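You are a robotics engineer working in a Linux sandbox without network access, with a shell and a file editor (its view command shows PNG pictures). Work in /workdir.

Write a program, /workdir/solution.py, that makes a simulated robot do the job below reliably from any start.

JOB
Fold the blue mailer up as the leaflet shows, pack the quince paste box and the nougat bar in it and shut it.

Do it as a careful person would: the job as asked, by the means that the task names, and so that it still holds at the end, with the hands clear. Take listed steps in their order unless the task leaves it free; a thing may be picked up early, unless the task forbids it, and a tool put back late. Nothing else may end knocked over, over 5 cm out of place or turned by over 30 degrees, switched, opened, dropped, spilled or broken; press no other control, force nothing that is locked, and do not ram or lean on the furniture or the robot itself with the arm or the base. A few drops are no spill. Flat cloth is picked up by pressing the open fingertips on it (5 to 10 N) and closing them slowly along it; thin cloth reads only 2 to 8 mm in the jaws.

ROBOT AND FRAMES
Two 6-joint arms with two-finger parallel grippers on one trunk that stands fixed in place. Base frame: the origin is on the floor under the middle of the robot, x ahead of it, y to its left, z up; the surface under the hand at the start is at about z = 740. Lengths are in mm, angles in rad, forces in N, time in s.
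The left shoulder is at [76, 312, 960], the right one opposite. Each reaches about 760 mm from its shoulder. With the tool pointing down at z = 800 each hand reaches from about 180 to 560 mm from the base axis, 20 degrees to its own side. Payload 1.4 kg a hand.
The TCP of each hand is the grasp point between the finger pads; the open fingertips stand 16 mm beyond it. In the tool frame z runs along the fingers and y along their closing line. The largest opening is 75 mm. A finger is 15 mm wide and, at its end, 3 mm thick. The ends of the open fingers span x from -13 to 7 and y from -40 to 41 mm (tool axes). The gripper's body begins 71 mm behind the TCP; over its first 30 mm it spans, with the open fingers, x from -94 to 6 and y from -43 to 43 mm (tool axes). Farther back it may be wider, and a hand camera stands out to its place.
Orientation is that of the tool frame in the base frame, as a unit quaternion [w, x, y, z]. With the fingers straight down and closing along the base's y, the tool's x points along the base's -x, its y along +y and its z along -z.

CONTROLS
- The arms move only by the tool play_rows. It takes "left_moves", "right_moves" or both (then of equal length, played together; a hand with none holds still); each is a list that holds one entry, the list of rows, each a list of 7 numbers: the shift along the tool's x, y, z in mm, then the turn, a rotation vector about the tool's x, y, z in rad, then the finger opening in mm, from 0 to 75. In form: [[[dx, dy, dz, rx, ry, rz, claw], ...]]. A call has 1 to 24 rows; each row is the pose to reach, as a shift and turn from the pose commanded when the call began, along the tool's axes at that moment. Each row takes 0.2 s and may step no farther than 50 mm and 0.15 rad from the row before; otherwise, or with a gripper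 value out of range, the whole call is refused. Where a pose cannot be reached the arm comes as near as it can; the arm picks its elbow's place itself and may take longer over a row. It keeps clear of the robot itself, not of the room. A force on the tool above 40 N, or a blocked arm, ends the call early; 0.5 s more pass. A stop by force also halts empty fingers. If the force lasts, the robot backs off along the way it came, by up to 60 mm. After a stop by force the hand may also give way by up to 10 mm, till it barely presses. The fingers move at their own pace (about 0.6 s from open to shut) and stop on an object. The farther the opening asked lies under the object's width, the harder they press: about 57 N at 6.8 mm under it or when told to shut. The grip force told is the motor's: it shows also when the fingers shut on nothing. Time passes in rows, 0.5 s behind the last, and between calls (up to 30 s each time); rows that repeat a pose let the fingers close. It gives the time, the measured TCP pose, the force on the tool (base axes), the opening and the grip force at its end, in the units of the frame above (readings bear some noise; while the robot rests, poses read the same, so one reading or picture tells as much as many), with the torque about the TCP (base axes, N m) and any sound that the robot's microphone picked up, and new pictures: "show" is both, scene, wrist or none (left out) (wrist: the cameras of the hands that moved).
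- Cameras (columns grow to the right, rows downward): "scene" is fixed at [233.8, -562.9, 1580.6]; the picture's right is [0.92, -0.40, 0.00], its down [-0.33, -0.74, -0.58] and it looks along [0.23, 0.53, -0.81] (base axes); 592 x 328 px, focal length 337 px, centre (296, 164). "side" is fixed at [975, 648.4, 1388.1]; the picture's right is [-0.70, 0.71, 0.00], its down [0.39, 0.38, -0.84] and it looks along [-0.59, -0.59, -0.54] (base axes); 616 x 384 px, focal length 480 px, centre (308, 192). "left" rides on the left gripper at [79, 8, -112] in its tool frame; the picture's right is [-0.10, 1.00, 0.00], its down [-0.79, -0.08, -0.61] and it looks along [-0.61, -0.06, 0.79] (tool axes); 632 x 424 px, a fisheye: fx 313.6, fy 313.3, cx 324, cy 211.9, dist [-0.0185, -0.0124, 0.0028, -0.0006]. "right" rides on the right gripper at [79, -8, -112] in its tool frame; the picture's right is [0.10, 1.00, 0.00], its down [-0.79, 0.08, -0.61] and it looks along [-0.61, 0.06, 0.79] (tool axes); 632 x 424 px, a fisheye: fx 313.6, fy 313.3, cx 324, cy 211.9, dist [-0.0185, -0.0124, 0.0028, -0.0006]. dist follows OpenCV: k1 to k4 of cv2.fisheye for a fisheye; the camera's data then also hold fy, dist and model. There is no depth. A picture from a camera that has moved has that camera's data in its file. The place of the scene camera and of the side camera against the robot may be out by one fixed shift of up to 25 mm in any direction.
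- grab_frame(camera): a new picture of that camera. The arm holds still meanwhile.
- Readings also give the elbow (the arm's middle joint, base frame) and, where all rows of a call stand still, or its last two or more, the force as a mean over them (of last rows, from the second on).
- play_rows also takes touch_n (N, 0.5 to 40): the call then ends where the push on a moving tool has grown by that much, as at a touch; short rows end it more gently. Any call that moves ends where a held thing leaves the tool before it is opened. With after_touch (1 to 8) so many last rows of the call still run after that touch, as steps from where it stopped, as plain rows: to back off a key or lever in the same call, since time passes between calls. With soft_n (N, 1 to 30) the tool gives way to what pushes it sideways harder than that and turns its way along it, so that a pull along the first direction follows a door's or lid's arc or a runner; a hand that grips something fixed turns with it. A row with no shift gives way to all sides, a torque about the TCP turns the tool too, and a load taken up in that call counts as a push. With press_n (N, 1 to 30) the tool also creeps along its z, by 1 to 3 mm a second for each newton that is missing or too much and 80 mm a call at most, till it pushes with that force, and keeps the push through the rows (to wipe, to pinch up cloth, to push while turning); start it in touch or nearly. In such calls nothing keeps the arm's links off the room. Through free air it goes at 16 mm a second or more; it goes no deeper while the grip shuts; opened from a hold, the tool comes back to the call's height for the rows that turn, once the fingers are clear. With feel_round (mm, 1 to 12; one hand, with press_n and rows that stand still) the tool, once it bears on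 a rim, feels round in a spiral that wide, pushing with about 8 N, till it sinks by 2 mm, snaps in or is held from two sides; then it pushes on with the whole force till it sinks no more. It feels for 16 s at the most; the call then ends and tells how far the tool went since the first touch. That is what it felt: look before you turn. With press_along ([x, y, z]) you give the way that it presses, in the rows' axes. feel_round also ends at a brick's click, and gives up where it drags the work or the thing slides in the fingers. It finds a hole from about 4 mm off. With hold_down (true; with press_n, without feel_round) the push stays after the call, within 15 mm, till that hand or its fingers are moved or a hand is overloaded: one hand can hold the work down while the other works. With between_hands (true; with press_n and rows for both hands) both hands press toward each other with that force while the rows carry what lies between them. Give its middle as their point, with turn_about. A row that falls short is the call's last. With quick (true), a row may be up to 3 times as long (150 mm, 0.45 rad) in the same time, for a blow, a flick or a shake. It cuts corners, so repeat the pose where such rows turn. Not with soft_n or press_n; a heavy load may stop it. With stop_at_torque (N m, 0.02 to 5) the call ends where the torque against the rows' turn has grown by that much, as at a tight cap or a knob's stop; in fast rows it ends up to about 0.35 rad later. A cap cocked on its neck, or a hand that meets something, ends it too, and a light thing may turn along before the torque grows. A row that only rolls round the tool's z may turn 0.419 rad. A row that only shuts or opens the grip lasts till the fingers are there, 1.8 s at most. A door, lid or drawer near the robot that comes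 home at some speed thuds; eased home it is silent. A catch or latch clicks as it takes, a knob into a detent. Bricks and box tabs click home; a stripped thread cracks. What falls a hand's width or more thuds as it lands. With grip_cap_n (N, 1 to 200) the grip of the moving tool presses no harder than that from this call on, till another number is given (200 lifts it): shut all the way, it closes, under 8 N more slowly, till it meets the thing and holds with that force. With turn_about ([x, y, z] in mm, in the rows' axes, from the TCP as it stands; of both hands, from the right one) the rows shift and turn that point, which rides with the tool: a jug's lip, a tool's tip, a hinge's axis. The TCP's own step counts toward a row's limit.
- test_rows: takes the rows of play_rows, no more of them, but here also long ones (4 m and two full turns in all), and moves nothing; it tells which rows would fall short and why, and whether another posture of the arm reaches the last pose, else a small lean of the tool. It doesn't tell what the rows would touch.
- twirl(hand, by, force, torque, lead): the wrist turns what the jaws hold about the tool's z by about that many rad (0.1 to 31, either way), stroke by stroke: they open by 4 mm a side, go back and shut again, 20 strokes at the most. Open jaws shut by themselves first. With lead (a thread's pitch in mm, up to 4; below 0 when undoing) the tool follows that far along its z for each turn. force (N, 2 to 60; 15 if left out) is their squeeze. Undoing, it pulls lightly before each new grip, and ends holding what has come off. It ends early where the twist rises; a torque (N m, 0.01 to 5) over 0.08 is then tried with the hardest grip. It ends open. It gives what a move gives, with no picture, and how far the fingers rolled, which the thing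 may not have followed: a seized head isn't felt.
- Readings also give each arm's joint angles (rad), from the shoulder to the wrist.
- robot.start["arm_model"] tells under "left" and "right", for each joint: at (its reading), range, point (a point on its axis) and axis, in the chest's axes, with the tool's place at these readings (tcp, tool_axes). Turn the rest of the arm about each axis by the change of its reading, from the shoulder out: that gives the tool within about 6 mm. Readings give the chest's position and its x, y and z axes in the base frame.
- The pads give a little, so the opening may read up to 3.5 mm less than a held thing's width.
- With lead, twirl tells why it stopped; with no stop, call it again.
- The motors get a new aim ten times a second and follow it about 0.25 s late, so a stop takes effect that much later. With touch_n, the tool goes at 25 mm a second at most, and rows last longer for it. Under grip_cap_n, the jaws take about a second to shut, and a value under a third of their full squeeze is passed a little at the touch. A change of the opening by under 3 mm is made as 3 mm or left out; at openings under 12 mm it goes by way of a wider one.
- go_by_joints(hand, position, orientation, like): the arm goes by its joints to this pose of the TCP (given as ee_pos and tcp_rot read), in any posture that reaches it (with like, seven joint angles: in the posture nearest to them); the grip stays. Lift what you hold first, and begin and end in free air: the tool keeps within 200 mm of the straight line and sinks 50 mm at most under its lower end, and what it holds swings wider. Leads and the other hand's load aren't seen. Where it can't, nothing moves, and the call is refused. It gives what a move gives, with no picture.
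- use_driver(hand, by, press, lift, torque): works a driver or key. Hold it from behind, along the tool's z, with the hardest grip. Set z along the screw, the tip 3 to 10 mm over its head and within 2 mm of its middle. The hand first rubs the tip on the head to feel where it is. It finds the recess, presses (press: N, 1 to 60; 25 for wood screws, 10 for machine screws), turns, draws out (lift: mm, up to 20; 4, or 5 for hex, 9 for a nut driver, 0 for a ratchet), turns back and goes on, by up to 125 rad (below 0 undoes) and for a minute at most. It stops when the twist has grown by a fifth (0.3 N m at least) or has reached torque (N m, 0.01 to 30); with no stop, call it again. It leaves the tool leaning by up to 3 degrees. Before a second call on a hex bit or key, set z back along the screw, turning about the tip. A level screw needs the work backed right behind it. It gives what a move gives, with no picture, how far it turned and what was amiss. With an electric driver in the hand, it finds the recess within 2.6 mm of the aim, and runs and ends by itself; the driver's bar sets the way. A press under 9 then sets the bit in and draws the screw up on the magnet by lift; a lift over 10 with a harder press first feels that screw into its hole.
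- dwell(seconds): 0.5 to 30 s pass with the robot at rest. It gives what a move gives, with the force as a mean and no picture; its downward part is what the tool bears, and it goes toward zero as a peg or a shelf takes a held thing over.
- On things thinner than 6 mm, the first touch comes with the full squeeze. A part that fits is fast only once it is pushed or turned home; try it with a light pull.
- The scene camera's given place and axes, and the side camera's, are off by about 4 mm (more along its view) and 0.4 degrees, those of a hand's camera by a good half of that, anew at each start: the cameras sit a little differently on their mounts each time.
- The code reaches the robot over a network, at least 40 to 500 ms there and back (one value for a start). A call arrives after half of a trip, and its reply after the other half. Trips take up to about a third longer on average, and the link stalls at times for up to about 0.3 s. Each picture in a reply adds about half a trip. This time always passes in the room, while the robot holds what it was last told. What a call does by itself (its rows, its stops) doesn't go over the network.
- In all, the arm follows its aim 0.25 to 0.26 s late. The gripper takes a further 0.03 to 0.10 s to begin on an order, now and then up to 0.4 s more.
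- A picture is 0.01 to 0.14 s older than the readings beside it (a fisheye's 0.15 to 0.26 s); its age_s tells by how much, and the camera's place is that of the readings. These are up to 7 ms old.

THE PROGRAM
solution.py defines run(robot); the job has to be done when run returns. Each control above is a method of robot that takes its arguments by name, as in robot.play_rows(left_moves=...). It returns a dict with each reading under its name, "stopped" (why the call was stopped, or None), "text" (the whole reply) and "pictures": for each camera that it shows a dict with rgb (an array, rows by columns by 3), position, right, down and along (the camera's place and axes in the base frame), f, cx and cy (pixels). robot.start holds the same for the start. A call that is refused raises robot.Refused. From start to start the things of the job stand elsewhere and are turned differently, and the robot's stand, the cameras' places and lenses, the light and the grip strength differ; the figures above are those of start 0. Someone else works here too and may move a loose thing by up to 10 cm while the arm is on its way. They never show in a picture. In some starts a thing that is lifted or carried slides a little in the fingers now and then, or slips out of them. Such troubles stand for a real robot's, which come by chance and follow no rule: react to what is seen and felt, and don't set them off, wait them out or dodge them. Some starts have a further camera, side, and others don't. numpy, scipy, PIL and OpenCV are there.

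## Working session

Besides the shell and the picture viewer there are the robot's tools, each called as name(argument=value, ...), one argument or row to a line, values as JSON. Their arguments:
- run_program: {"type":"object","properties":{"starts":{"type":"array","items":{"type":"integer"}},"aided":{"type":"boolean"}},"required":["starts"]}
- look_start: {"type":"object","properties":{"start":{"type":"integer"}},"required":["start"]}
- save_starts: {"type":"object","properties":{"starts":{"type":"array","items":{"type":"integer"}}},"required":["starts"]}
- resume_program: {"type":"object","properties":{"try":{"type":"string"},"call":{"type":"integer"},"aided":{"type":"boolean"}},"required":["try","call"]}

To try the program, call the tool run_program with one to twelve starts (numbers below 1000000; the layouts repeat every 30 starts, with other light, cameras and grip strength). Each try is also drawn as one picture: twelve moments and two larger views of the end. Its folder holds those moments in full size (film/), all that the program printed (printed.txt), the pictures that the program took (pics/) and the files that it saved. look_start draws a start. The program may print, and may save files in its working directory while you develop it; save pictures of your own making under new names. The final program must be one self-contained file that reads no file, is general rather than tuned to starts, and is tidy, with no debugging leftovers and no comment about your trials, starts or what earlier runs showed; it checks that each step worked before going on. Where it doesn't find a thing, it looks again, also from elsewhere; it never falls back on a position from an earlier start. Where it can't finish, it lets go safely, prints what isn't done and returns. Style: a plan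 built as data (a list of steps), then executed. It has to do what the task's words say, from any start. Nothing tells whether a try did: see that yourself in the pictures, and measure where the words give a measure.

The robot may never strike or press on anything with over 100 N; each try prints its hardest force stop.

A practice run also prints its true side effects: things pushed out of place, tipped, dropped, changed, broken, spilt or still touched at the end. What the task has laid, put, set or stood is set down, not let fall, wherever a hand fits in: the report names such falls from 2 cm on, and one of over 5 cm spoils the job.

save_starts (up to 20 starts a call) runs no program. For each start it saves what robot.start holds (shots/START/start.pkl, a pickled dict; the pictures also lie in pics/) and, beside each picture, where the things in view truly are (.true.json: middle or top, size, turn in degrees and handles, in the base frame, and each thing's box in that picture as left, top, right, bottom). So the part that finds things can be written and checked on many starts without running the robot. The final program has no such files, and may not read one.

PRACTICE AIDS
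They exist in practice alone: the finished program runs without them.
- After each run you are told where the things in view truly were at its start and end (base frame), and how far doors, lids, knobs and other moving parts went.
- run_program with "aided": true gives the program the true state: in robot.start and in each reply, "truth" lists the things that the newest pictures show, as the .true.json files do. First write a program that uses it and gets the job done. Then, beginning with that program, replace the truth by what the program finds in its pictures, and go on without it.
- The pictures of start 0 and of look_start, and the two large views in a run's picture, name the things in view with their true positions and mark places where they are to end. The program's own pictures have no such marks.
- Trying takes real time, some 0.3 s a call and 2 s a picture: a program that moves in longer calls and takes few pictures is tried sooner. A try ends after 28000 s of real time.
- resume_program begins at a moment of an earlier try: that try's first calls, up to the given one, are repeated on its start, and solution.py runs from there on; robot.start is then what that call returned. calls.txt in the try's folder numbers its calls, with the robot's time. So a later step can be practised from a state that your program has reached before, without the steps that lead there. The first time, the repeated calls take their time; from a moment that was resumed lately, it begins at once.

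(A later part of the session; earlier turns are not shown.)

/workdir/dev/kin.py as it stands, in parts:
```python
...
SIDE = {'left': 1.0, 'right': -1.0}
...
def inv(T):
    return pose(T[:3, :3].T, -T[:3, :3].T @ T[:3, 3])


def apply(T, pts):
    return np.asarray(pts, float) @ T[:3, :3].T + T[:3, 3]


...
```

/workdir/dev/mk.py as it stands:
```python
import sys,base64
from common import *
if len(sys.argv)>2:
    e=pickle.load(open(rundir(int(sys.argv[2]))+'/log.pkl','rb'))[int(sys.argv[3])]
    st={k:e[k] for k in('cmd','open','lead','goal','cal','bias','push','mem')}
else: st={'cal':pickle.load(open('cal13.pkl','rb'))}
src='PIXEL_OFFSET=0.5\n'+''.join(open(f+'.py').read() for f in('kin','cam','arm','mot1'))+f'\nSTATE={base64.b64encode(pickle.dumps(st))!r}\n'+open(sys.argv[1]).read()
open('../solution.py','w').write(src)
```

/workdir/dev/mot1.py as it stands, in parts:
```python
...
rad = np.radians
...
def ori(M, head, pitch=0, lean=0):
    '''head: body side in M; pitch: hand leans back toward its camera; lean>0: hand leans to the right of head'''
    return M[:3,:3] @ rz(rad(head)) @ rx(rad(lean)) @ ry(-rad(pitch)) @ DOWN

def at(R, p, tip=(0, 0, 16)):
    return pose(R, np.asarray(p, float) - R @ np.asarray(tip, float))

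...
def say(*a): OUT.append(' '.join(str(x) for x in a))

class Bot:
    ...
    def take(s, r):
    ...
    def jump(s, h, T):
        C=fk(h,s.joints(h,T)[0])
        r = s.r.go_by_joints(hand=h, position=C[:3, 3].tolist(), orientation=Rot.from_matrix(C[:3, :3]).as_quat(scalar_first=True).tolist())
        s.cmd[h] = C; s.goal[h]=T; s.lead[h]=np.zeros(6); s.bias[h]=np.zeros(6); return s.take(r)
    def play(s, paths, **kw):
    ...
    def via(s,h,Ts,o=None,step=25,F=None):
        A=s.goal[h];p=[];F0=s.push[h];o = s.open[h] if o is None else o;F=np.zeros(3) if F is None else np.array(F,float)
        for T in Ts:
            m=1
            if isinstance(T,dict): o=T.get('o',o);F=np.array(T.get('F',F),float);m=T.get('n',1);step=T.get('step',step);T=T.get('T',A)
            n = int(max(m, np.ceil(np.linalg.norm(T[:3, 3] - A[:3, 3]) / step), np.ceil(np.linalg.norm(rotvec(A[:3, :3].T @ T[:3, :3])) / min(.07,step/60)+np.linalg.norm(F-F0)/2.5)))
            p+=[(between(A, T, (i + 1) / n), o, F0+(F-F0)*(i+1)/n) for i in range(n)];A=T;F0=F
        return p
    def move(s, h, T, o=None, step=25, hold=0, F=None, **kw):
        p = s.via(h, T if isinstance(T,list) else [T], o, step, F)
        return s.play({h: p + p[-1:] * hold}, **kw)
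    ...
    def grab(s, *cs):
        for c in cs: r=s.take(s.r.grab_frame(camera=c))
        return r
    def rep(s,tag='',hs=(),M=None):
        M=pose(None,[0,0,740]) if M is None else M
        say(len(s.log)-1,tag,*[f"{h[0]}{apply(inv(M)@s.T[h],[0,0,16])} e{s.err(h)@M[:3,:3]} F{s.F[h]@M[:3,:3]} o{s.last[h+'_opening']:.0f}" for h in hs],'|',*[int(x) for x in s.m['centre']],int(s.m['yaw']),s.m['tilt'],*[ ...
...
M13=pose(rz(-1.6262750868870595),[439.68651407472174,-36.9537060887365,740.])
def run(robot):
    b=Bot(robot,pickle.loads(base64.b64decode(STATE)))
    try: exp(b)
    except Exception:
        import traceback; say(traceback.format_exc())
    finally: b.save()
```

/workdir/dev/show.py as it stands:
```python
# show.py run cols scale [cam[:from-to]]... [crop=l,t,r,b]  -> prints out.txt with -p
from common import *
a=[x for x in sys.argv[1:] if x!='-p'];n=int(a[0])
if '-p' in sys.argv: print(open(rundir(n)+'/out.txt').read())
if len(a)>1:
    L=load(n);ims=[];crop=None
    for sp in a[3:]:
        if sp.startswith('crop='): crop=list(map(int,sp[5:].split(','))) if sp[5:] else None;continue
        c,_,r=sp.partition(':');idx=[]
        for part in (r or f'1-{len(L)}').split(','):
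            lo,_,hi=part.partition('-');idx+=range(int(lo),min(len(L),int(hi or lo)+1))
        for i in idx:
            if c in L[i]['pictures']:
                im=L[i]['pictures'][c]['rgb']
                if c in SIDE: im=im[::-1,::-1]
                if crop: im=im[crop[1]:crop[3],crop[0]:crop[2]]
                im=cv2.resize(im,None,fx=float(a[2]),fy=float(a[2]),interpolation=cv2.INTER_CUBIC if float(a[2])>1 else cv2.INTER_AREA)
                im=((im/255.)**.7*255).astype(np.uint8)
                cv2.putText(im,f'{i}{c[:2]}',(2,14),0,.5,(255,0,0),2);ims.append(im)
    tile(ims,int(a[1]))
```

run_program(
  starts=[13],
  aided=true,
)

```text
start 13: the program ran to its end; ended at 59 s after 28 calls; force stops 0; side effects: pk box is still touched; picture: runs/008_start13/film.png
truly, at the start (base frame, mm): blue mailer middle [440.0, -37.0, 741.0], turned -93.0 degrees; quince paste box middle [431.0, 290.0, 749.0], turned 40.0 degrees; blue mailer inside top [444.0, -37.0, 743.0], turned -93.0 degrees; nougat bar middle [467.0, -312.0, 748.0], turned 39.0 degrees; blue mailer left front ear middle [357.0, 89.0, 741.0], turned to -0.0 degrees (shut 90.0, open 0.0); blue mailer left wall top middle [449.0, 128.0, 741.0], turned to 0.0 degrees (shut 90.0, open 0.0); blue mailer left outer wall middle [447.0, 93.0, 741.0], turned to -0.0 degrees (shut 90.0, open 0.0); blue mailer left inner wall middle [451.0, 162.0, 741.0], turned to 0.0 degrees (shut 90.0, open 0.0); blue mailer front wall middle [350.0, -32.0, 741.0], turned to 0.0 degrees (shut 90.0, open 0.0); blue mailer left back ear middle [535.0, 79.0, 741.0], turned to 0.0 degrees (shut 90.0, open 0.0); blue mailer right front ear middle [344.0, -153.0, 741.0], turned to -0.0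 degrees (shut 90.0, open 0.0); blue mailer back wall middle [530.0, -42.0, 741.0], turned to -0.0 degrees (shut 90.0, open 0.0); blue mailer right outer wall middle [433.0, -167.0, 741.0], turned to -0.0 degrees (shut 90.0, open 0.0); blue mailer left lid wing middle [626.0, 63.0, 741.0], turned to 0.0 degrees (shut 90.0, open 0.0); blue mailer right inner wall middle [429.0, -236.0, 741.0], turned to 0.0 degrees (shut 90.0, open 0.0); blue mailer right wall top middle [431.0, -201.0, 741.0], turned to 0.0 degrees (shut 90.0, open 0.0)
truly, at the end (base frame, mm): blue mailer middle [441.0, -37.0, 741.0], turned -93.0 degrees; quince paste box middle [431.0, 290.0, 749.0], turned 40.0 degrees; blue mailer inside top [445.0, -37.0, 743.0], turned -93.0 degrees; nougat bar middle [467.0, -312.0, 748.0], turned 39.0 degrees; blue mailer left outer wall middle [447.0, 93.0, 742.0], turned to 0.0 degrees (shut 90.0, open 0.0); blue mailer front wall middle [351.0, -33.0, 742.0], turned to 0.6 degrees (shut 90.0, open 0.0); blue mailer left back ear middle [536.0, 80.0, 742.0], turned to 0.0 degrees (shut 90.0, open 0.0); blue mailer left wall top middle [448.0, 127.0, 742.0], turned to -0.0 degrees (shut 90.0, open 0.0); blue mailer right front ear middle [346.0, -154.0, 742.0], turned to 0.0 degrees (shut 90.0, open 0.0); blue mailer back wall middle [532.0, -41.0, 741.0], turned to 0.0 degrees (shut 90.0, open 0.0); blue mailer left front ear middle [357.0, 88.0, 742.0], turned to 0.0 degrees (shut 90.0, open 0.0); blue mailer left inner wall middle [450.0, 162.0, 742.0], turned to -0.0 degrees (shut 90.0, open 0.0); blue mailer left lid wing middle [626.0, 65.0, 742.0], turned to 0.0 degrees (shut 90.0, open 0.0); blue mailer right outer wall middle [435.0, -167.0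, 742.0], turned to 0.0 degrees (shut 90.0, open 0.0); blue mailer lid middle [620.0, -45.0, 741.0], turned to -0.0 degrees (shut 90.0, open 0.0); blue mailer right wall top middle [433.0, -202.0, 742.0], turned to 0.0 degrees (shut 90.0, open 0.0)
truly, parts that move: blue mailer left front ear turns from 90 (shut) to 0 (open) degrees: -0 at the start, -0 to -0 on the way, 0 at the end; blue mailer left wall top turns from 90 (shut) to 0 (open) degrees: 0 at the start, 0 to 0 on the way, -0 at the end; blue mailer left outer wall turns from 90 (shut) to 0 (open) degrees: -0 at the start, -0 to -0 on the way, 0 at the end; blue mailer left inner wall turns from 90 (shut) to 0 (open) degrees: 0 at the start, 0 to 0 on the way, -0 at the end; blue mailer front wall turns from 90 (shut) to 0 (open) degrees: 0 at the start, 0 to 1.3 on the way, 0.6 at the end; blue mailer left back ear turns from 90 (shut) to 0 (open) degrees: 0 at the start, 0 to 0 on the way, 0 at the end; blue mailer right front ear turns from 90 (shut) to 0 (open) degrees: -0 at the start, -0 to -0 on the way, 0 at the end; blue mailer back wall turns from 90 (shut) to 0 (open) degrees: -0 at the start, -0 to -0 on the way, 0 at the end
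```

```bash
cd /workdir/dev; python3 show.py -1 3 1.2 crop=170,120,470,340 right -p
```

```text
4 == 25 10 3 r[  44.4 -134.7    3.2] e[ 0.1 -5.3  1.1] F[ 2.4 -3.6  7.5] o0 | 440 -37 741 -93 0
5 in r[  44.3 -133.4    3.2] e[-0.1 -9.   0.1] F[ 2.3 -7.3  8.6] o0 | 440 -37 741 -93 0
6 a3 r[  39.1 -107.8   14.6] e[-5.2 16.5  8.1] F[ 0.1  0.3 -1.9] o0 | 440 -37 741 -93 0
7 a8 r[  34.6 -102.8   23.6] e[-9.8 20.9 11.5] F[ 0.8  0.2 -1.6] o0 | 440 -37 741 -93 0
8 a20 r[ 35.4 -99.6  35.6] e[-8.9 20.8 10.3] F[ 0.1 -0.7 -1.4] o0 | 440 -37 741 -93 0
9 off | 440 -37 741 -93 0
10 == 0 10 3 r[  43.  -132.     0.6] e[-1.  -3.   1.1] F[ 1.  -2.7  3.4] o0 | 440 -37 741 -93 0
11 in r[  43.1 -121.4    0.9] e[-0.9  2.5  0.4] F[ 1.4 -3.6  1.4] o0 | 440 -37 741 -93 0
12 a3 r[  42.9 -121.3    2. ] e[-1.1  2.5 -1.9] F[ 0.5 -1.8 -2.1] o0 | 440 -37 741 -93 0 F1
13 a8 r[  39.5 -110.5   12.9] e[-4.5 12.7  3.3] F[-0.9 -0.3 -0.9] o0 | 440 -37 741 -93 0 F1
14 a20 r[  36.  -104.4   26.2] e[-8.  15.6  3.4] F[-0.4 -0.  -1.3] o0 | 440 -37 741 -93 0 F1
15 off | 440 -37 741 -93 0 F1
16 == 0 35 3 r[  44.7 -132.6    1.2] e[ 0.7 -3.9  0.4] F[ 2.  -5.4  6.7] o0 | 440 -37 741 -93 0 F1
17 in r[  39.5 -120.7    1.6] e[-4.5  3.  -0.2] F[ 0.7 -2.4  2. ] o0 | 441 -37 741 -93 0 F1
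18 a3 r[  37.2 -115.8    9. ] e[-6.8  7.8  3.8] F[ 0.2 -0.6 -0.4] o0 | 441 -37 741 -93 0 F1
19 a8 r[  36.4 -113.7   15.6] e[-7.6  9.4  4.7] F[ 0.7 -0.3 -1.9] o0 | 441 -37 741 -93 0 F1
20 a20 r[  36.2 -110.9   28.5] e[-7.8  8.9  4.5] F[-0.3 -0.9 -0.7] o0 | 441 -37 741 -93 0 F1
21 off | 441 -37 741 -93 0 F1
22 == 25 35 3 r[  44.8 -133.2    3.4] e[ 0.5 -3.   0.5] F[ 4.3 -9.4 14.2] o0 | 441 -37 741 -93 0 F1
23 in r[  44.2 -123.1    5.5] e[-0.2  2.1  1.6] F[ 0.5 -2.7  0.9] o0 | 441 -37 741 -93 0 F1
24 a3 r[  37.4 -114.2   16.1] e[-7.  10.9  8.7] F[-0.4 -0.1 -1.1] o0 | 441 -37 741 -93 0 F1
25 a8 r[  33.9 -108.4   27.7] e[-10.5  16.1  14.7] F[-0.3 -0.4 -1.6] o0 | 441 -37 741 -93 0 F1
26 a20 r[  36.7 -105.7   39.7] e[-7.7 15.6 13.5] F[-0.5 -0.4 -1.5] o0 | 441 -37 741 -93 0 F1
27 off | 441 -37 741 -93 0 F1
Traceback (most recent call last):
  File "solution.py", line 312, in run
    try: exp(b)
         ~~~^^^
  File "solution.py", line 326, in exp
    b.move('right',[at(RR,P(50,-140,20),C),dict(T=at(RR,P(50,-131,5),C),step=5),dict(T=at(RR,P(50,-129,z-1),C),step=2)],0,hold=2);b.rep(f'== {pitch} {lean} {f}',['right'],M)
    ~~~~~~^^^^^^^^^^^^^^^^^^^^^^^^^^^^^^^^^^^^^^^^^^^^^^^^^^^^^^^^^^^^^^^^^^^^^^^^^^^^^^^^^^^^^^^^^^^^^^^^^^^^^^^^^^^^^^^^^^^^^^^
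  File "solution.py", line 282, in move
    return s.play({h: p + p[-1:] * hold}, **kw)
           ~~~~~~^^^^^^^^^^^^^^^^^^^^^^^^^^^^^^
  File "solution.py", line 269, in play
    s.take(r)
    ~~~~~~^^^
  File "solution.py", line 229, in take
    if 'out of reach' in k: raise RuntimeError(f'{len(s.log)-1} {k[:5]} {r[k]}')
                            ^^^^^^^^^^^^^^^^^^^^^^^^^^^^^^^^^^^^^^^^^^^^^^^^^^^^
RuntimeError: 28 right row 5 (row 5: the arm would meet the robot's body; short by 1.0 mm and 0.07 rad)
```

View /workdir/dev/m.png

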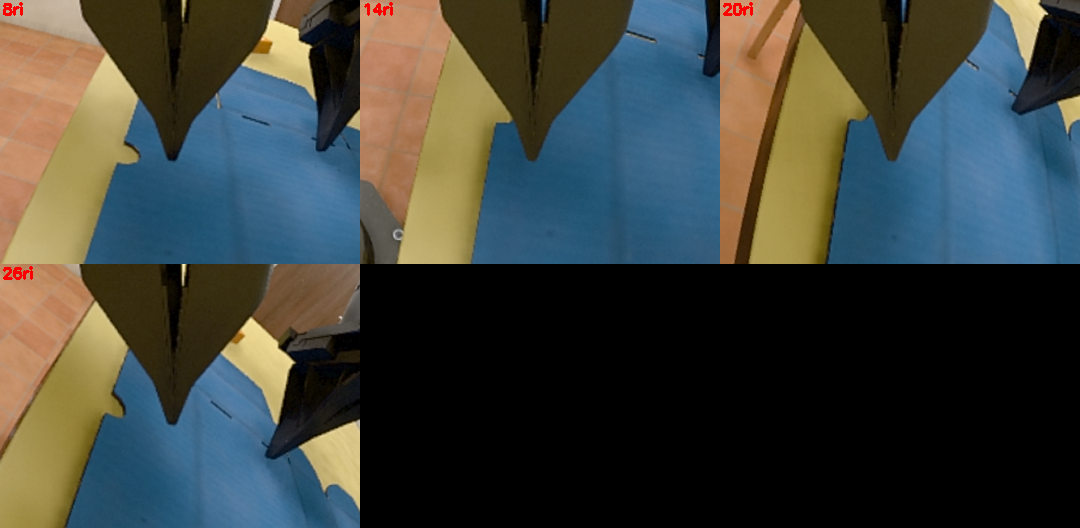

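```bash
cd /workdir/dev; cat > e5.py <<'E'
def exp(b):
    M=M13;P=lambda *p:apply(M,p);V=lambda *p:M[:3,:3]@p;C=(6,0,15.5)
    RL=ori(M,0,30);RR=ori(M,180,30)
    b.jump('left',at(RL,P(-85,30,60),C))
    b.jump('right',at(RR,P(130,30,60),C))
    b.play({h:b.via(h,[at(R,P(x,30,10),C),dict(T=at(R,P(x,30,3),C),n=4),dict(F=(0,0,-4)),dict(T=at(R,P(x,-30,3),C),step=5)],0,10) for h,R,x in(('left',RL,-85),('right',RR,130))},show='both');b.rep('drag',SIDE,M)
    M=b.M()
    b.move('right',at(RR,P(130,30,40),C))
    b.move('left',dict(T=b.T['left'],F=(0,0,-12)))
    RR=ori(M,180,0,-22);C=(1,0,15.5)
    b.move('right',[at(RR,P(50,-140,30),C),dict(T=at(RR,P(50,-130,-10),C),step=5)],0,hold=2,show='both');b.rep('down',['right'],M)
    b.move('right',at(RR,P(50,-121,-10),C),hold=2,F=V(0,3,0));b.rep('in',['right'],M)
    for a in(2,4,7,10,15,20,30,45,60,75,90,105):
        b.move('right',at(RR,P(50,-59-62*np.cos(rad(a)),-10+62*np.sin(rad(a))),C),step=2,hold=2,F=V(0,3,0),**({'show':'wrist'} if a in(20,60,105) else {}));b.rep(f'a{a}',['right'],M)
    b.move('right',at(RR,P(50,-135,50),C),step=5,show='both');b.rep(f'off')
    b.take(b.r.dwell(seconds=10));b.rep('10s')
E
python3 mk.py e5.py
```

```text
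(no output)
```

run_program(
  starts=[13],
  aided=true,
)

```text
start 13: the program ran to its end; ended at 58 s after 21 calls; force stops 0; side effects: pk box is still touched; picture: runs/009_start13/film.png
truly, at the start (base frame, mm): blue mailer middle [440.0, -37.0, 741.0], turned -93.0 degrees; quince paste box middle [431.0, 290.0, 749.0], turned 40.0 degrees; blue mailer inside top [444.0, -37.0, 743.0], turned -93.0 degrees; nougat bar middle [467.0, -312.0, 748.0], turned 39.0 degrees; blue mailer left front ear middle [357.0, 89.0, 741.0], turned to -0.0 degrees (shut 90.0, open 0.0); blue mailer left wall top middle [449.0, 128.0, 741.0], turned to 0.0 degrees (shut 90.0, open 0.0); blue mailer left outer wall middle [447.0, 93.0, 741.0], turned to -0.0 degrees (shut 90.0, open 0.0); blue mailer left inner wall middle [451.0, 162.0, 741.0], turned to 0.0 degrees (shut 90.0, open 0.0); blue mailer front wall middle [350.0, -32.0, 741.0], turned to 0.0 degrees (shut 90.0, open 0.0); blue mailer left back ear middle [535.0, 79.0, 741.0], turned to 0.0 degrees (shut 90.0, open 0.0); blue mailer right front ear middle [344.0, -153.0, 741.0], turned to -0.0 degrees (shut 90.0, open 0.0); blue mailer back wall middle [530.0, -42.0, 741.0], turned to -0.0 degrees (shut 90.0, open 0.0); blue mailer right outer wall middle [433.0, -167.0, 741.0], turned to -0.0 degrees (shut 90.0, open 0.0); blue mailer left lid wing middle [626.0, 63.0, 741.0], turned to 0.0 degrees (shut 90.0, open 0.0); blue mailer right inner wall middle [429.0, -236.0, 741.0], turned to 0.0 degrees (shut 90.0, open 0.0); blue mailer right wall top middle [431.0, -201.0, 741.0], turned to 0.0 degrees (shut 90.0, open 0.0)
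truly, at the end (base frame, mm): blue mailer middle [414.0, -37.0, 741.0], turned -87.0 degrees; quince paste box middle [431.0, 290.0, 749.0], turned 40.0 degrees; blue mailer inside top [418.0, -36.0, 743.0], turned -87.0 degrees; nougat bar middle [467.0, -312.0, 748.0], turned 39.0 degrees; blue mailer left outer wall middle [406.0, 93.0, 742.0], turned to 0.5 degrees (shut 90.0, open 0.0); blue mailer left wall top middle [404.0, 128.0, 742.0], turned to 0.1 degrees (shut 90.0, open 0.0); blue mailer left back ear middle [496.0, 90.0, 742.0], turned to 0.6 degrees (shut 90.0, open 0.0); blue mailer front wall middle [324.0, -42.0, 742.0], turned to 0.1 degrees (shut 90.0, open 0.0); blue mailer left inner wall middle [402.0, 162.0, 742.0], turned to 0.1 degrees (shut 90.0, open 0.0); blue mailer left front ear middle [318.0, 79.0, 742.0], turned to 0.5 degrees (shut 90.0, open 0.0); blue mailer back wall middle [504.0, -31.0, 741.0], turned to -0.0 degrees (shut 90.0, open 0.0); blue mailer right front ear middle [332.0, -163.0, 742.0], turned to 0.7 degrees (shut 90.0, open 0.0); blue mailer left lid wing middle [587.0, 84.0, 742.0], turned to 1.0 degrees (shut 90.0, open 0.0); blue mailer lid middle [593.0, -26.0, 742.0], turned to 0.1 degrees (shut 90.0, open 0.0); blue mailer right outer wall middle [422.0, -166.0, 742.0], turned to 0.6 degrees (shut 90.0, open 0.0); blue mailer right wall top middle [424.0, -201.0, 742.0], turned to -0.4 degrees (shut 90.0, open 0.0)
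truly, parts that move: blue mailer left front ear turns from 90 (shut) to 0 (open) degrees: -0 at the start, -0 to 6 on the way, 0.5 at the end; blue mailer left wall top turns from 90 (shut) to 0 (open) degrees: 0 at the start, 0 to 0.1 on the way, 0.1 at the end; blue mailer left outer wall turns from 90 (shut) to 0 (open) degrees: -0 at the start, -0 to 7 on the way, 0.5 at the end; blue mailer left inner wall turns from 90 (shut) to 0 (open) degrees: 0 at the start, 0 to 0.1 on the way, 0.1 at the end; blue mailer front wall turns from 90 (shut) to 0 (open) degrees: 0 at the start, 0 to 8.4 on the way, 0.1 at the end; blue mailer left back ear turns from 90 (shut) to 0 (open) degrees: 0 at the start, 0 to 6.5 on the way, 0.6 at the end; blue mailer right front ear turns from 90 (shut) to 0 (open) degrees: -0 at the start, -0 to 0.7 on the way, 0.7 at the end; blue mailer back wall turns from 90 (shut) to 0 (open) degrees: -0 at the start, -0 to 1 on the way, -0 at the end
```

```bash
cd /workdir/dev; sed -i 's/say(traceback.format_exc())/say(traceback.format_exc().strip().split(chr(10))[-1],[f.lineno for f in traceback.extract_tb(__import__("sys").exc_info()[2])])/' mot1.py; python3 show.py -1 3 0.7 right scene -p
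```

```text
3 drag l[-81.3 -20.2   6.1] e[-1.7  9.8  0.6] F[-0.3  2.8  1.9] o0 r[125.9 -16.8   7. ] e[ 1.4 13.2  1.4] F[-0.3  2.4  2.5] o0 | 401 -35 742 -93 0
6 down r[  50.9 -132.9  -12.6] e[ 1.9 -3.1 -2.2] F[ 0.3 -0.8  0.7] o0 | 401 -35 741 -93 0
7 in r[  45.5 -118.2  -10.6] e[-3.5  2.6 -0.1] F[ 1.7 -2.9  1.2] o0 | 402 -35 741 -93 0
8 a2 r[  46.5 -117.3   -7.8] e[-2.5  3.5  0.5] F[ 0.1 -1.6 -2.1] o0 | 403 -35 742 -93 0 F2
9 a4 r[  46.6 -117.    -6.6] e[-2.4  3.6 -0.5] F[ 0.2 -1.9 -2.6] o0 | 403 -35 742 -93 0 F4
10 a7 r[  47.  -116.4   -3.2] e[-2.   3.9 -0.3] F[-0.4 -1.7 -2.6] o0 | 403 -35 743 -92 1 lO1 F5 lbe1 lW1
11 a10 r[  47.3 -116.4   -0.6] e[-1.7  3.5 -0.9] F[ 0.4 -1.5 -2.9] o0 | 404 -35 744 -92 1 lfe1 lO2 F5 lbe1 lW1
12 a15 r[  47.8 -115.7    4.8] e[-1.2  3.  -0.8] F[ 0.1 -1.6 -2.8] o0 | 404 -35 746 -92 3 lfe2 lO3 F6 lbe3 lW2
13 a20 r[  48.8 -114.7    8.7] e[-0.2  2.4 -2. ] F[ 0.1 -1.6 -3. ] o0 | 405 -36 748 -91 4 lfe3 lO4 F7 lbe4 lW2
14 a30 r[  50.4 -112.1   19. ] e[ 1.4  0.4 -1.6] F[ 0.1 -1.8 -3.3] o0 | 407 -36 753 -90 7 lfe6 lO7 F8 lbe6 B1 lW4
15 a45 r[ 44.7 -93.4  39.9] e[-4.3  9.2  6.5] F[ 0.  -0.6 -1.3] o0 | 414 -37 742 -87 0 lbe1 rfe1 rO1 lW1
16 a60 r[ 41.9 -77.5  48.6] e[-7.1 12.3  5.4] F[-0.3 -0.6 -1. ] o0 | 414 -37 742 -87 0 lbe1 rfe1 rO1 lW1
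17 a75 r[ 44.7 -61.3  55.2] e[-4.3 13.6  5.8] F[ 1.4 -0.8 -0.1] o0 | 414 -37 741 -87 0 lbe1 rfe1 rO1 lW1
18 a90 r[ 45.2 -43.9  58.5] e[-3.8 14.9  7. ] F[ 1.2 -1.3  0.2] o0 | 414 -37 741 -87 0 lbe1 rfe1 rO1 lW1
19 a105 r[ 45.8 -28.6  55.3] e[-3.2 14.2  5.9] F[ 0.7 -1.3  0.2] o0 | 414 -37 741 -87 0 lbe1 rfe1 rO1 lW1
20 off | 414 -37 741 -87 0 lbe1 rfe1 rO1 lW1
21 10s | 414 -37 741 -87 0 lbe1 rfe1 rO1 lW1
```

View /workdir/dev/m.png

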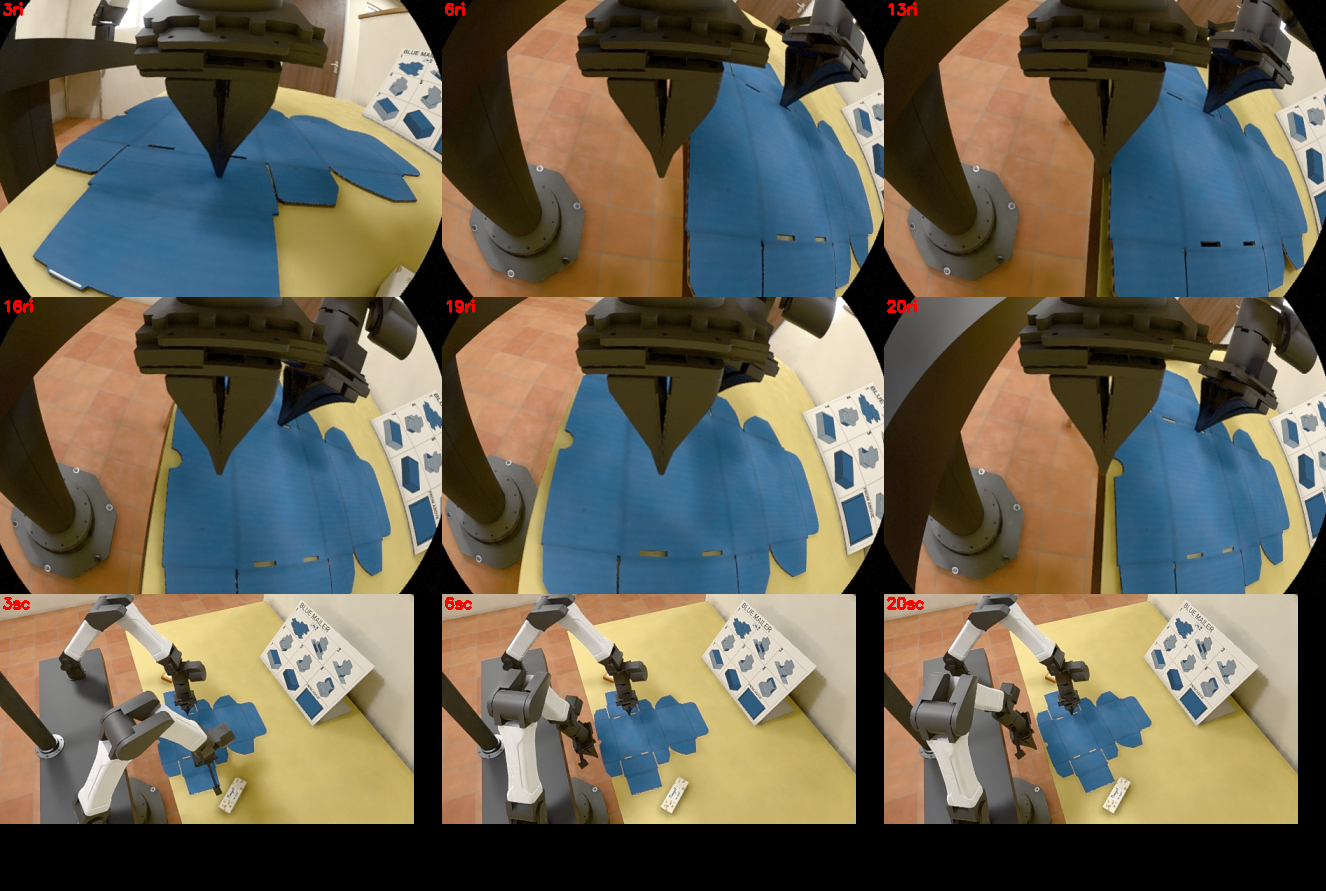

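```bash
cd /workdir/dev
cat > e4.py <<'E'
def exp(b):
    M=M13;P=lambda *p:apply(M,p);V=lambda *p:M[:3,:3]@p;C=(6,0,15.5)
    RL=ori(M,0,38);RR=ori(M,180,0,-8)
    b.jump('left',at(RL,P(-55,25,80),C))
    b.jump('right',at(RR,P(70,-105,60),C))
    b.move('left',[at(RL,P(-55,25,10),C),dict(T=at(RL,P(-55,25,3),C),n=4),dict(F=(0,0,-12))],0,step=10)
    for pitch,lean,f in [(0,8,1.2),(0,8,2.5),(0,8,4),(0,20,1.2),(0,20,2.5),(0,35,1.2),(0,35,2.5),(15,8,1.5),(15,30,1.5)]:
        M=b.M();RR=ori(M,180,pitch,-lean);C=(1+5*(pitch>0),37.5,15.5);z=3*np.sin(rad(lean))+1
        b.move('right',[at(RR,P(70,-135,15),C),dict(T=at(RR,P(70,-126,5),C),step=3),dict(T=at(RR,P(70,-124,z),C),step=1.5)],75,hold=2)
        tip=lambda:apply(inv(M)@b.T['right'],C)
        p=tip();out=[pitch,lean,f,p,b.F['right'][2]]
        b.move('right',dict(T=b.T['right'],n=3,F=V(0,f,-1)),hold=1);out+=[tip()[1:]]
        for dz in(.5,2,5,12):
            b.move('right',at(RR,P(70,-121.5+dz/10,p[2]+dz),C),step=1.5,F=V(0,f,0),**({'show':'wrist'} if dz==2 else {}));out+=[tip()[1:],b.ang['F']]
        b.move('right',at(RR,P(70,-135,15),C),step=5);say(*out,b.ang['F'])
    b.rep()
E
python3 mk.py e4.py
```

```text
(no output)
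```

run_program(
  starts=[13],
  aided=true,
)

```text
start 13: the program ran to its end; ended at 107 s after 66 calls; force stops 0; side effects: pk box is still touched; picture: runs/010_start13/film.png
truly, at the start (base frame, mm): blue mailer middle [440.0, -37.0, 741.0], turned -93.0 degrees; quince paste box middle [431.0, 290.0, 749.0], turned 40.0 degrees; blue mailer inside top [444.0, -37.0, 743.0], turned -93.0 degrees; nougat bar middle [467.0, -312.0, 748.0], turned 39.0 degrees; blue mailer left front ear middle [357.0, 89.0, 741.0], turned to -0.0 degrees (shut 90.0, open 0.0); blue mailer left wall top middle [449.0, 128.0, 741.0], turned to 0.0 degrees (shut 90.0, open 0.0); blue mailer left outer wall middle [447.0, 93.0, 741.0], turned to -0.0 degrees (shut 90.0, open 0.0); blue mailer left inner wall middle [451.0, 162.0, 741.0], turned to 0.0 degrees (shut 90.0, open 0.0); blue mailer front wall middle [350.0, -32.0, 741.0], turned to 0.0 degrees (shut 90.0, open 0.0); blue mailer left back ear middle [535.0, 79.0, 741.0], turned to 0.0 degrees (shut 90.0, open 0.0); blue mailer right front ear middle [344.0, -153.0, 741.0], turned to -0.0 degrees (shut 90.0, open 0.0); blue mailer back wall middle [530.0, -42.0, 741.0], turned to -0.0 degrees (shut 90.0, open 0.0); blue mailer right outer wall middle [433.0, -167.0, 741.0], turned to -0.0 degrees (shut 90.0, open 0.0); blue mailer left lid wing middle [626.0, 63.0, 741.0], turned to 0.0 degrees (shut 90.0, open 0.0); blue mailer right inner wall middle [429.0, -236.0, 741.0], turned to 0.0 degrees (shut 90.0, open 0.0); blue mailer right wall top middle [431.0, -201.0, 741.0], turned to 0.0 degrees (shut 90.0, open 0.0)
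truly, at the end (base frame, mm): blue mailer middle [443.0, -38.0, 741.0], turned -91.0 degrees; quince paste box middle [431.0, 290.0, 749.0], turned 40.0 degrees; blue mailer inside top [447.0, -38.0, 743.0], turned -91.0 degrees; nougat bar middle [467.0, -312.0, 748.0], turned 38.0 degrees; blue mailer left outer wall middle [446.0, 92.0, 742.0], turned to 0.0 degrees (shut 90.0, open 0.0); blue mailer right front ear middle [351.0, -157.0, 742.0], turned to -0.0 degrees (shut 90.0, open 0.0); blue mailer front wall middle [353.0, -36.0, 742.0], turned to 1.2 degrees (shut 90.0, open 0.0); blue mailer back wall middle [534.0, -40.0, 741.0], turned to 0.0 degrees (shut 90.0, open 0.0); blue mailer left back ear middle [535.0, 81.0, 742.0], turned to 0.0 degrees (shut 90.0, open 0.0); blue mailer left wall top middle [447.0, 127.0, 742.0], turned to -0.0 degrees (shut 90.0, open 0.0); blue mailer left front ear middle [357.0, 85.0, 742.0], turned to -0.0 degrees (shut 90.0, open 0.0); blue mailer right outer wall middle [440.0, -168.0, 742.0], turned to 0.0 degrees (shut 90.0, open 0.0); blue mailer left inner wall middle [448.0, 161.0, 742.0], turned to -0.0 degrees (shut 90.0, open 0.0); blue mailer right wall top middle [439.0, -203.0, 742.0], turned to 0.0 degrees (shut 90.0, open 0.0); blue mailer left lid wing middle [626.0, 68.0, 742.0], turned to 0.0 degrees (shut 90.0, open 0.0); blue mailer lid middle [623.0, -43.0, 741.0], turned to -0.0 degrees (shut 90.0, open 0.0)
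truly, parts that move: blue mailer left front ear turns from 90 (shut) to 0 (open) degrees: -0 at the start, -0 to -0 on the way, -0 at the end; blue mailer left wall top turns from 90 (shut) to 0 (open) degrees: 0 at the start, 0 to 0 on the way, -0 at the end; blue mailer left outer wall turns from 90 (shut) to 0 (open) degrees: -0 at the start, -0 to -0 on the way, 0 at the end; blue mailer left inner wall turns from 90 (shut) to 0 (open) degrees: 0 at the start, 0 to 0 on the way, -0 at the end; blue mailer front wall turns from 90 (shut) to 0 (open) degrees: 0 at the start, 0 to 3.9 on the way, 1.2 at the end; blue mailer left back ear turns from 90 (shut) to 0 (open) degrees: 0 at the start, 0 to 0 on the way, 0 at the end; blue mailer right front ear turns from 90 (shut) to 0 (open) degrees: -0 at the start, -0 to -0 on the way, -0 at the end; blue mailer back wall turns from 90 (shut) to 0 (open) degrees: -0 at the start, -0 to -0 on the way, 0 at the end
```

```bash
cd /workdir/dev; python3 show.py -1 5 2.5 crop=170,200,290,290 right -p
```

```text
0 8 1.2 [  69.  -125.3    1.3] 1.4 [-125.5    1.1] [-120.7    1.8] -0.0 [-120.6    1.9] 0.1 [-120.1    5.6] 1.3 [-113.4   12.9] 1.3 1.3
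0 8 2.5 [  71.  -123.2    1.3] 2.19 [-122.4    1.1] [-120.3    1.3] 1.2 [-120.3    1.4] 1.6 [-120.1    4.1] 3.9 [-109.6   14.9] 0.9 0.9
0 8 4 [  69.7 -124.8    1.3] 1.28 [-119.8    1.3] [-116.4    1.4] 0.5 [-116.4    1.2] 0.5 [-116.2    4.2] 3.1 [-98.2  17.5] 0.9 0.9
0 20 1.2 [  70.2 -127.1    1.6] 2.76 [-127.2    2. ] [-120.7    1.8] 0.7 [-120.4    1.8] 0.7 [-116.3    8.7] 1.3 [-113.2   15.6] 1.3 1.3
0 20 2.5 [  71.4 -127.2    1.7] 2.56 [-122.3    2.7] [-120.7    1.8] 0.4 [-120.6    2.1] 0.8 [-120.5    5.5] 3.1 [-107.6   16.9] 1.1 1.1
0 35 1.2 [  70.3 -127.3    2.4] 3.82 [-126.9    3.5] [-120.5    2.6] 1.1 [-120.7    3.4] 1.2 [-116.3    9.8] 1.1 [-115.1   16.5] 1.1 1.1
0 35 2.5 [  71.  -126.1    2.7] 2.36 [-124.2    4.2] [-120.6    3. ] 0.8 [-119.7    5.8] 1.1 [-113.4   11.7] 1.1 [-110.6   18.7] 1.1 1.1
15 8 1.5 [  70.7 -126.3    1.3] 2.05 [-125.4    1.4] [-120.5    1.6] 1.0 [-120.8    1.4] 1.2 [-120.2    6.3] 1.2 [-110.4   15.3] 1.2 1.2
15 30 1.5 [  71.3 -130.3    2. ] 8.71 [-130.1    1.9] [-130.1    2.1] 1.2 [-116.9    8.2] 1.2 [-115.1   11. ] 1.2 [-111.9   19.3] 1.2 1.2
66  | 443 -38 741 -91 0 F1
```

View /workdir/dev/m.png

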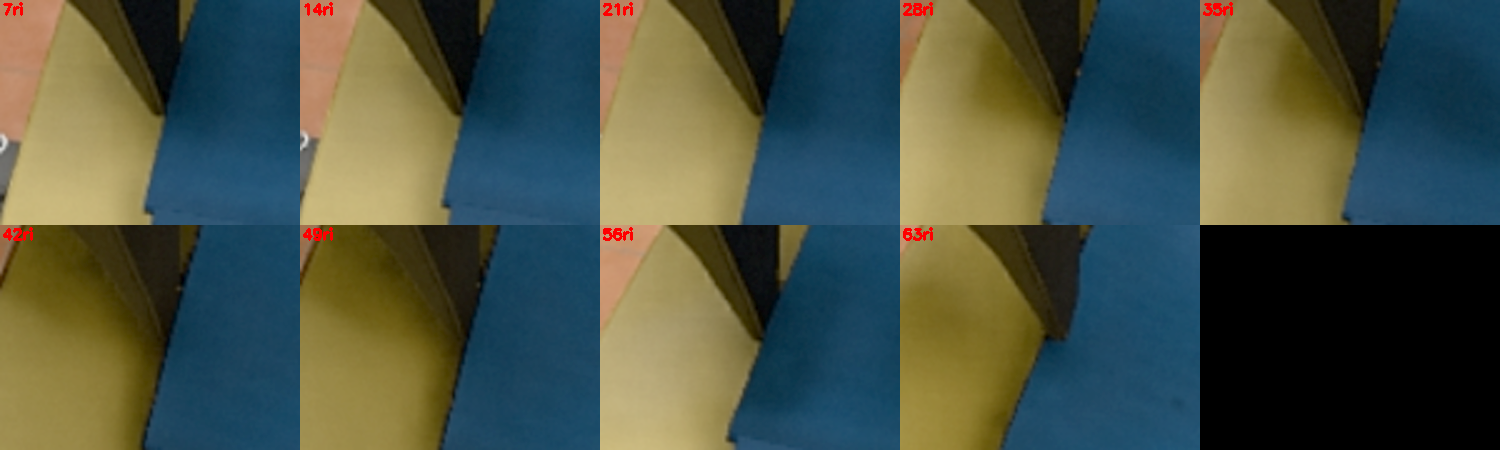

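```bash
cd /workdir/dev; cat > e5.py <<'E'
def exp(b):
    M=M13;P=lambda *p:apply(M,p);V=lambda *p:M[:3,:3]@p;C=(6,0,15.5)
    RL=ori(M,0,36);RR=ori(M,180,30)
    b.jump('left',at(RL,P(-45,0,60),C))
    b.jump('right',at(RR,P(130,30,60),C))
    b.play({h:b.via(h,[at(R,P(x,y,10),C),dict(T=at(R,P(x,y,3),C),n=4),dict(F=(0,0,-4)),dict(T=at(R,P(x-20,y-65,3),C),step=5)],0,10) for h,R,x,y in(('left',RL,-45,0),('right',RR,130,30))},show='both');b.rep('drag',SIDE,M)
    b.play({h:b.via(h,[dict(T=b.T[h],n=3,F=(0,0,-4))]) for h in SIDE})
    b.move('left',dict(T=b.T['left'],F=(0,0,-16)))
    M=b.M()
    b.move('right',at(RR,P(130,30,40),C))
    RR=ori(M,180,10,-25);C=(1,0,15.5)
    b.move('right',[at(RR,P(60,-140,30),C),dict(T=at(RR,P(60,-130,-12),C),step=5)],0,hold=2,show='both');b.rep('down',['right'],M)
    def arc(a,r): return at(RR,P(60,-59-r*np.cos(rad(a))-4,-12+r*np.sin(rad(a))),C)
    b.move('right',arc(0,56),hold=2,F=V(0,3,0));b.rep('in',['right'],M)
    for a in(5,10,15,20,30,45,60):
        b.move('right',arc(a,56),step=3,hold=2,F=V(0,3,0),**({'show':'wrist'} if a in(20,60) else {}));b.rep(f'a{a}',['right'],M)
    b.move('right',at(RR,P(60,-130,30),C),step=5);b.rep(f'off')
    for y in(-70,-55,-40,-25):
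        b.move('right',at(RR,P(60,y,38),C),step=5,hold=2,F=V(0,2,0),show='wrist');b.rep(f'y{y}',['right'],M)
        b.move('right',at(RR,P(60,-125,30),C),step=8);b.rep(f'off')
    b.take(b.r.dwell(seconds=20));b.grab('scene');b.rep('20s')
    M=b.M();b.move('right',at(RR,P(60,-135,90),C))
    RR=ori(M,90,0,12);C=(1,3,15.5)
    b.move('right',[at(RR,P(235,0,90),C),at(RR,P(235,0,15),C),dict(T=at(RR,P(233,0,5),C),step=3),dict(T=at(RR,P(232,0,2),C),step=1.5)],0,hold=2);b.rep('down',['right'],M)
    b.move('right',dict(T=b.T['right'],n=3,F=V(-2,0,-1)),hold=1,show='both')
    for a in(1,3,6,12,20,30,45,60):
        RR=ori(M,90,0,12+min(a,25))
        b.move('right',at(RR,P(98+130*np.cos(rad(a)),0,1+130*np.sin(rad(a))),C),step=3,F=V(-2*np.cos(rad(a)),0,-2*np.sin(rad(a))),**({'show':'wrist'} if a in(20,60) else {}));b.rep(f'a{a}',['right'],M)
E
python3 mk.py e5.py
```

```text
(no output)
```

run_program(
  starts=[13],
  aided=true,
)

```text
start 13: the program ran to its end; ended at 108 s after 39 calls; force stops 0; side effects: pk box is still touched; picture: runs/011_start13/film.png
truly, at the start (base frame, mm): blue mailer middle [440.0, -37.0, 741.0], turned -93.0 degrees; quince paste box middle [431.0, 290.0, 749.0], turned 40.0 degrees; blue mailer inside top [444.0, -37.0, 743.0], turned -93.0 degrees; nougat bar middle [467.0, -312.0, 748.0], turned 39.0 degrees; blue mailer left front ear middle [357.0, 89.0, 741.0], turned to -0.0 degrees (shut 90.0, open 0.0); blue mailer left wall top middle [449.0, 128.0, 741.0], turned to 0.0 degrees (shut 90.0, open 0.0); blue mailer left outer wall middle [447.0, 93.0, 741.0], turned to -0.0 degrees (shut 90.0, open 0.0); blue mailer left inner wall middle [451.0, 162.0, 741.0], turned to 0.0 degrees (shut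 90.0, open 0.0); blue mailer front wall middle [350.0, -32.0, 741.0], turned to 0.0 degrees (shut 90.0, open 0.0); blue mailer left back ear middle [535.0, 79.0, 741.0], turned to 0.0 degrees (shut 90.0, open 0.0); blue mailer right front ear middle [344.0, -153.0, 741.0], turned to -0.0 degrees (shut 90.0, open 0.0); blue mailer back wall middle [530.0, -42.0, 741.0], turned to -0.0 degrees (shut 90.0, open 0.0); blue mailer right outer wall middle [433.0, -167.0, 741.0], turned to -0.0 degrees (shut 90.0, open 0.0); blue mailer left lid wing middle [626.0, 63.0, 741.0], turned to 0.0 degrees (shut 90.0, open 0.0); blue mailer right inner wall middle [429.0, -236.0, 741.0], turned to 0.0 degrees (shut 90.0, open 0.0); blue mailer right wall top middle [431.0, -201.0, 741.0], turned to 0.0 degrees (shut 90.0, open 0.0)
truly, at the end (base frame, mm): blue mailer middle [403.0, -17.0, 741.0], turned -91.0 degrees; quince paste box middle [431.0, 290.0, 749.0], turned 40.0 degrees; blue mailer inside top [407.0, -17.0, 743.0], turned -91.0 degrees; nougat bar middle [467.0, -312.0, 748.0], turned 39.0 degrees; blue mailer left outer wall middle [406.0, 113.0, 742.0], turned to 0.0 degrees (shut 90.0, open 0.0); blue mailer front wall middle [313.0, -15.0, 741.0], turned to 0.0 degrees (shut 90.0, open 0.0); blue mailer left front ear middle [316.0, 106.0, 742.0], turned to 0.0 degrees (shut 90.0, open 0.0); blue mailer left wall top middle [406.0, 148.0, 742.0], turned to -0.0 degrees (shut 90.0, open 0.0); blue mailer right wall top middle [400.0, -182.0, 742.0], turned to 0.0 degrees (shut 90.0, open 0.0); blue mailer right inner wall middle [400.0, -216.0, 742.0], turned to -0.0 degrees (shut 90.0, open 0.0); blue mailer back wall middle [494.0, -18.0, 741.0], turned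 to -0.0 degrees (shut 90.0, open 0.0); blue mailer left back ear middle [495.0, 103.0, 742.0], turned to 0.0 degrees (shut 90.0, open 0.0); blue mailer right outer wall middle [401.0, -147.0, 742.0], turned to 0.3 degrees (shut 90.0, open 0.0); blue mailer left inner wall middle [407.0, 182.0, 742.0], turned to -0.0 degrees (shut 90.0, open 0.0); blue mailer right front ear middle [312.0, -136.0, 742.0], turned to 0.0 degrees (shut 90.0, open 0.0); blue mailer right back ear middle [490.0, -139.0, 742.0], turned to 0.0 degrees (shut 90.0, open 0.0)
truly, parts that move: blue mailer left front ear turns from 90 (shut) to 0 (open) degrees: -0 at the start, -0 to -0 on the way, 0 at the end; blue mailer left wall top turns from 90 (shut) to 0 (open) degrees: 0 at the start, 0 to 0 on the way, -0 at the end; blue mailer left outer wall turns from 90 (shut) to 0 (open) degrees: -0 at the start, -0 to -0 on the way, 0 at the end; blue mailer left inner wall turns from 90 (shut) to 0 (open) degrees: 0 at the start, 0 to 0 on the way, -0 at the end; blue mailer front wall turns from 90 (shut) to 0 (open) degrees: 0 at the start, 0 to 10.2 on the way, 0 at the end; blue mailer left back ear turns from 90 (shut) to 0 (open) degrees: 0 at the start, 0 to 0 on the way, 0 at the end; blue mailer right front ear turns from 90 (shut) to 0 (open) degrees: -0 at the start, -0 to -0 on the way, 0 at the end; blue mailer back wall turns from 90 (shut) to 0 (open) degrees: -0 at the start, -0 to -0 on the way, -0 at the end
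```

```bash
cd /workdir/dev; python3 show.py -1 4 0.55 right scene -p
```

```text
4 drag l[-61.5 -56.6   6.5] e[-1.7  8.4  0.4] F[1.1 2.1 2.5] o0 r[108.3 -20.2   7. ] e[ 3.8 14.8  1.4] F[0.7 2.2 2.8] o0 | 398 -19 741 -94 0
8 down r[  62.3 -132.5  -15.1] e[ 3.4 -2.6 -2.8] F[ 0.  -0.8  1.2] o0 | 398 -19 741 -94 0
9 in r[  57.  -116.3  -12. ] e[-1.9  2.6  0.3] F[ 1.5 -3.6  2.1] o0 | 400 -18 741 -93 0
10 a5 r[  57.5 -116.2   -7.4] e[-1.4  2.5  0. ] F[ 0.2 -2.4 -2.7] o0 | 400 -18 741 -93 0 F4
11 a10 r[  57.2 -116.    -3.7] e[-1.7  2.  -1.1] F[-0.1 -2.  -3.5] o0 | 400 -18 741 -93 0 F7
12 a15 r[  57.9 -116.2    0.4] e[-1.1  0.8 -1.8] F[-0.6 -1.9 -4.2] o0 | 400 -18 741 -93 0 F10
13 a20 r[  59.  -115.1    5.7] e[ 0.1  0.4 -1.2] F[-0.1 -1.9 -4.2] o0 | 401 -17 741 -92 0 F10
14 a30 r[  52.2 -101.2   22.6] e[-6.7 10.2  6.9] F[-0.2 -0.5 -0.9] o0 | 403 -17 741 -91 0
15 a45 r[ 52.4 -89.8  35.4] e[-6.5 12.7  8.1] F[ 0.1 -0.2 -0.9] o0 | 403 -17 741 -91 0
16 a60 r[ 53.3 -76.2  45.5] e[-5.6 14.7  9.3] F[-0.1 -0.2 -1.2] o0 | 403 -17 741 -91 0
17 off | 403 -17 741 -91 0
18 y-70 r[ 57.2 -60.1  41.2] e[-1.7  9.8  3.5] F[ 1.2 -1.4  0.5] o0 | 403 -17 741 -91 0
19 off | 403 -17 741 -91 0
20 y-55 r[ 55.8 -45.1  41.3] e[-3.1  9.8  3.6] F[ 0.9 -1.1  0.4] o0 | 403 -17 741 -91 0
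21 off | 403 -17 741 -91 0
22 y-40 r[ 54.6 -29.3  42.9] e[-4.4 10.6  5.2] F[ 1.2 -1.5  0.2] o0 | 403 -17 741 -91 0
23 off | 403 -17 741 -91 0
24 y-25 r[ 54.6 -23.8  41.6] e[-4.3  1.   3.9] F[ 2.9 -6.2  3.7] o0 | 403 -17 741 -91 0
25 off | 403 -17 741 -91 0
27 20s | 403 -17 741 -91 0
30 down r[236.8  -0.7   1.4] e[ 2.  -1.7  0.5] F[1.3 0.3 2.8] o0 | 403 -17 741 -91 0
32 a1 r[228.4  -2.8   2. ] e[-2.4 -3.8 -0.1] F[ 2.8 -1.3  0.1] o0 | 403 -17 741 -91 0
33 a3 r[222.9  -0.1   7.4] e[-7.7 -1.1  0.9] F[-1.   0.6 -0.6] o0 | 403 -17 741 -91 0
34 a6 r[222.1   1.3  14.1] e[-7.9  0.3  0.9] F[-0.6  0.5 -0.7] o0 | 403 -17 741 -91 0
35 a12 r[220.5  -0.2  25.6] e[-7.2 -1.2 -0.7] F[-0.2  0.4 -1.5] o0 | 403 -17 741 -91 0
36 a20 r[216.1  -0.7  42.5] e[-6.3 -1.7 -0.9] F[-0.4 -0.6 -0.5] o0 | 403 -17 741 -91 0
37 a30 r[208.8  -1.   61.9] e[-3.9 -2.  -1.9] F[ 0.5 -0.2 -1.4] o0 | 403 -17 741 -91 0
38 a45 r[189.6   0.9  88.6] e[-2.4 -0.1 -2.1] F[ 1.2 -0.6 -1.7] o0 | 403 -17 741 -91 0
39 a60 r[164.4  -0.7 107. ] e[-0.7 -1.7 -4.4] F[ 1.1  0.  -1.2] o0 | 403 -17 741 -91 0
```

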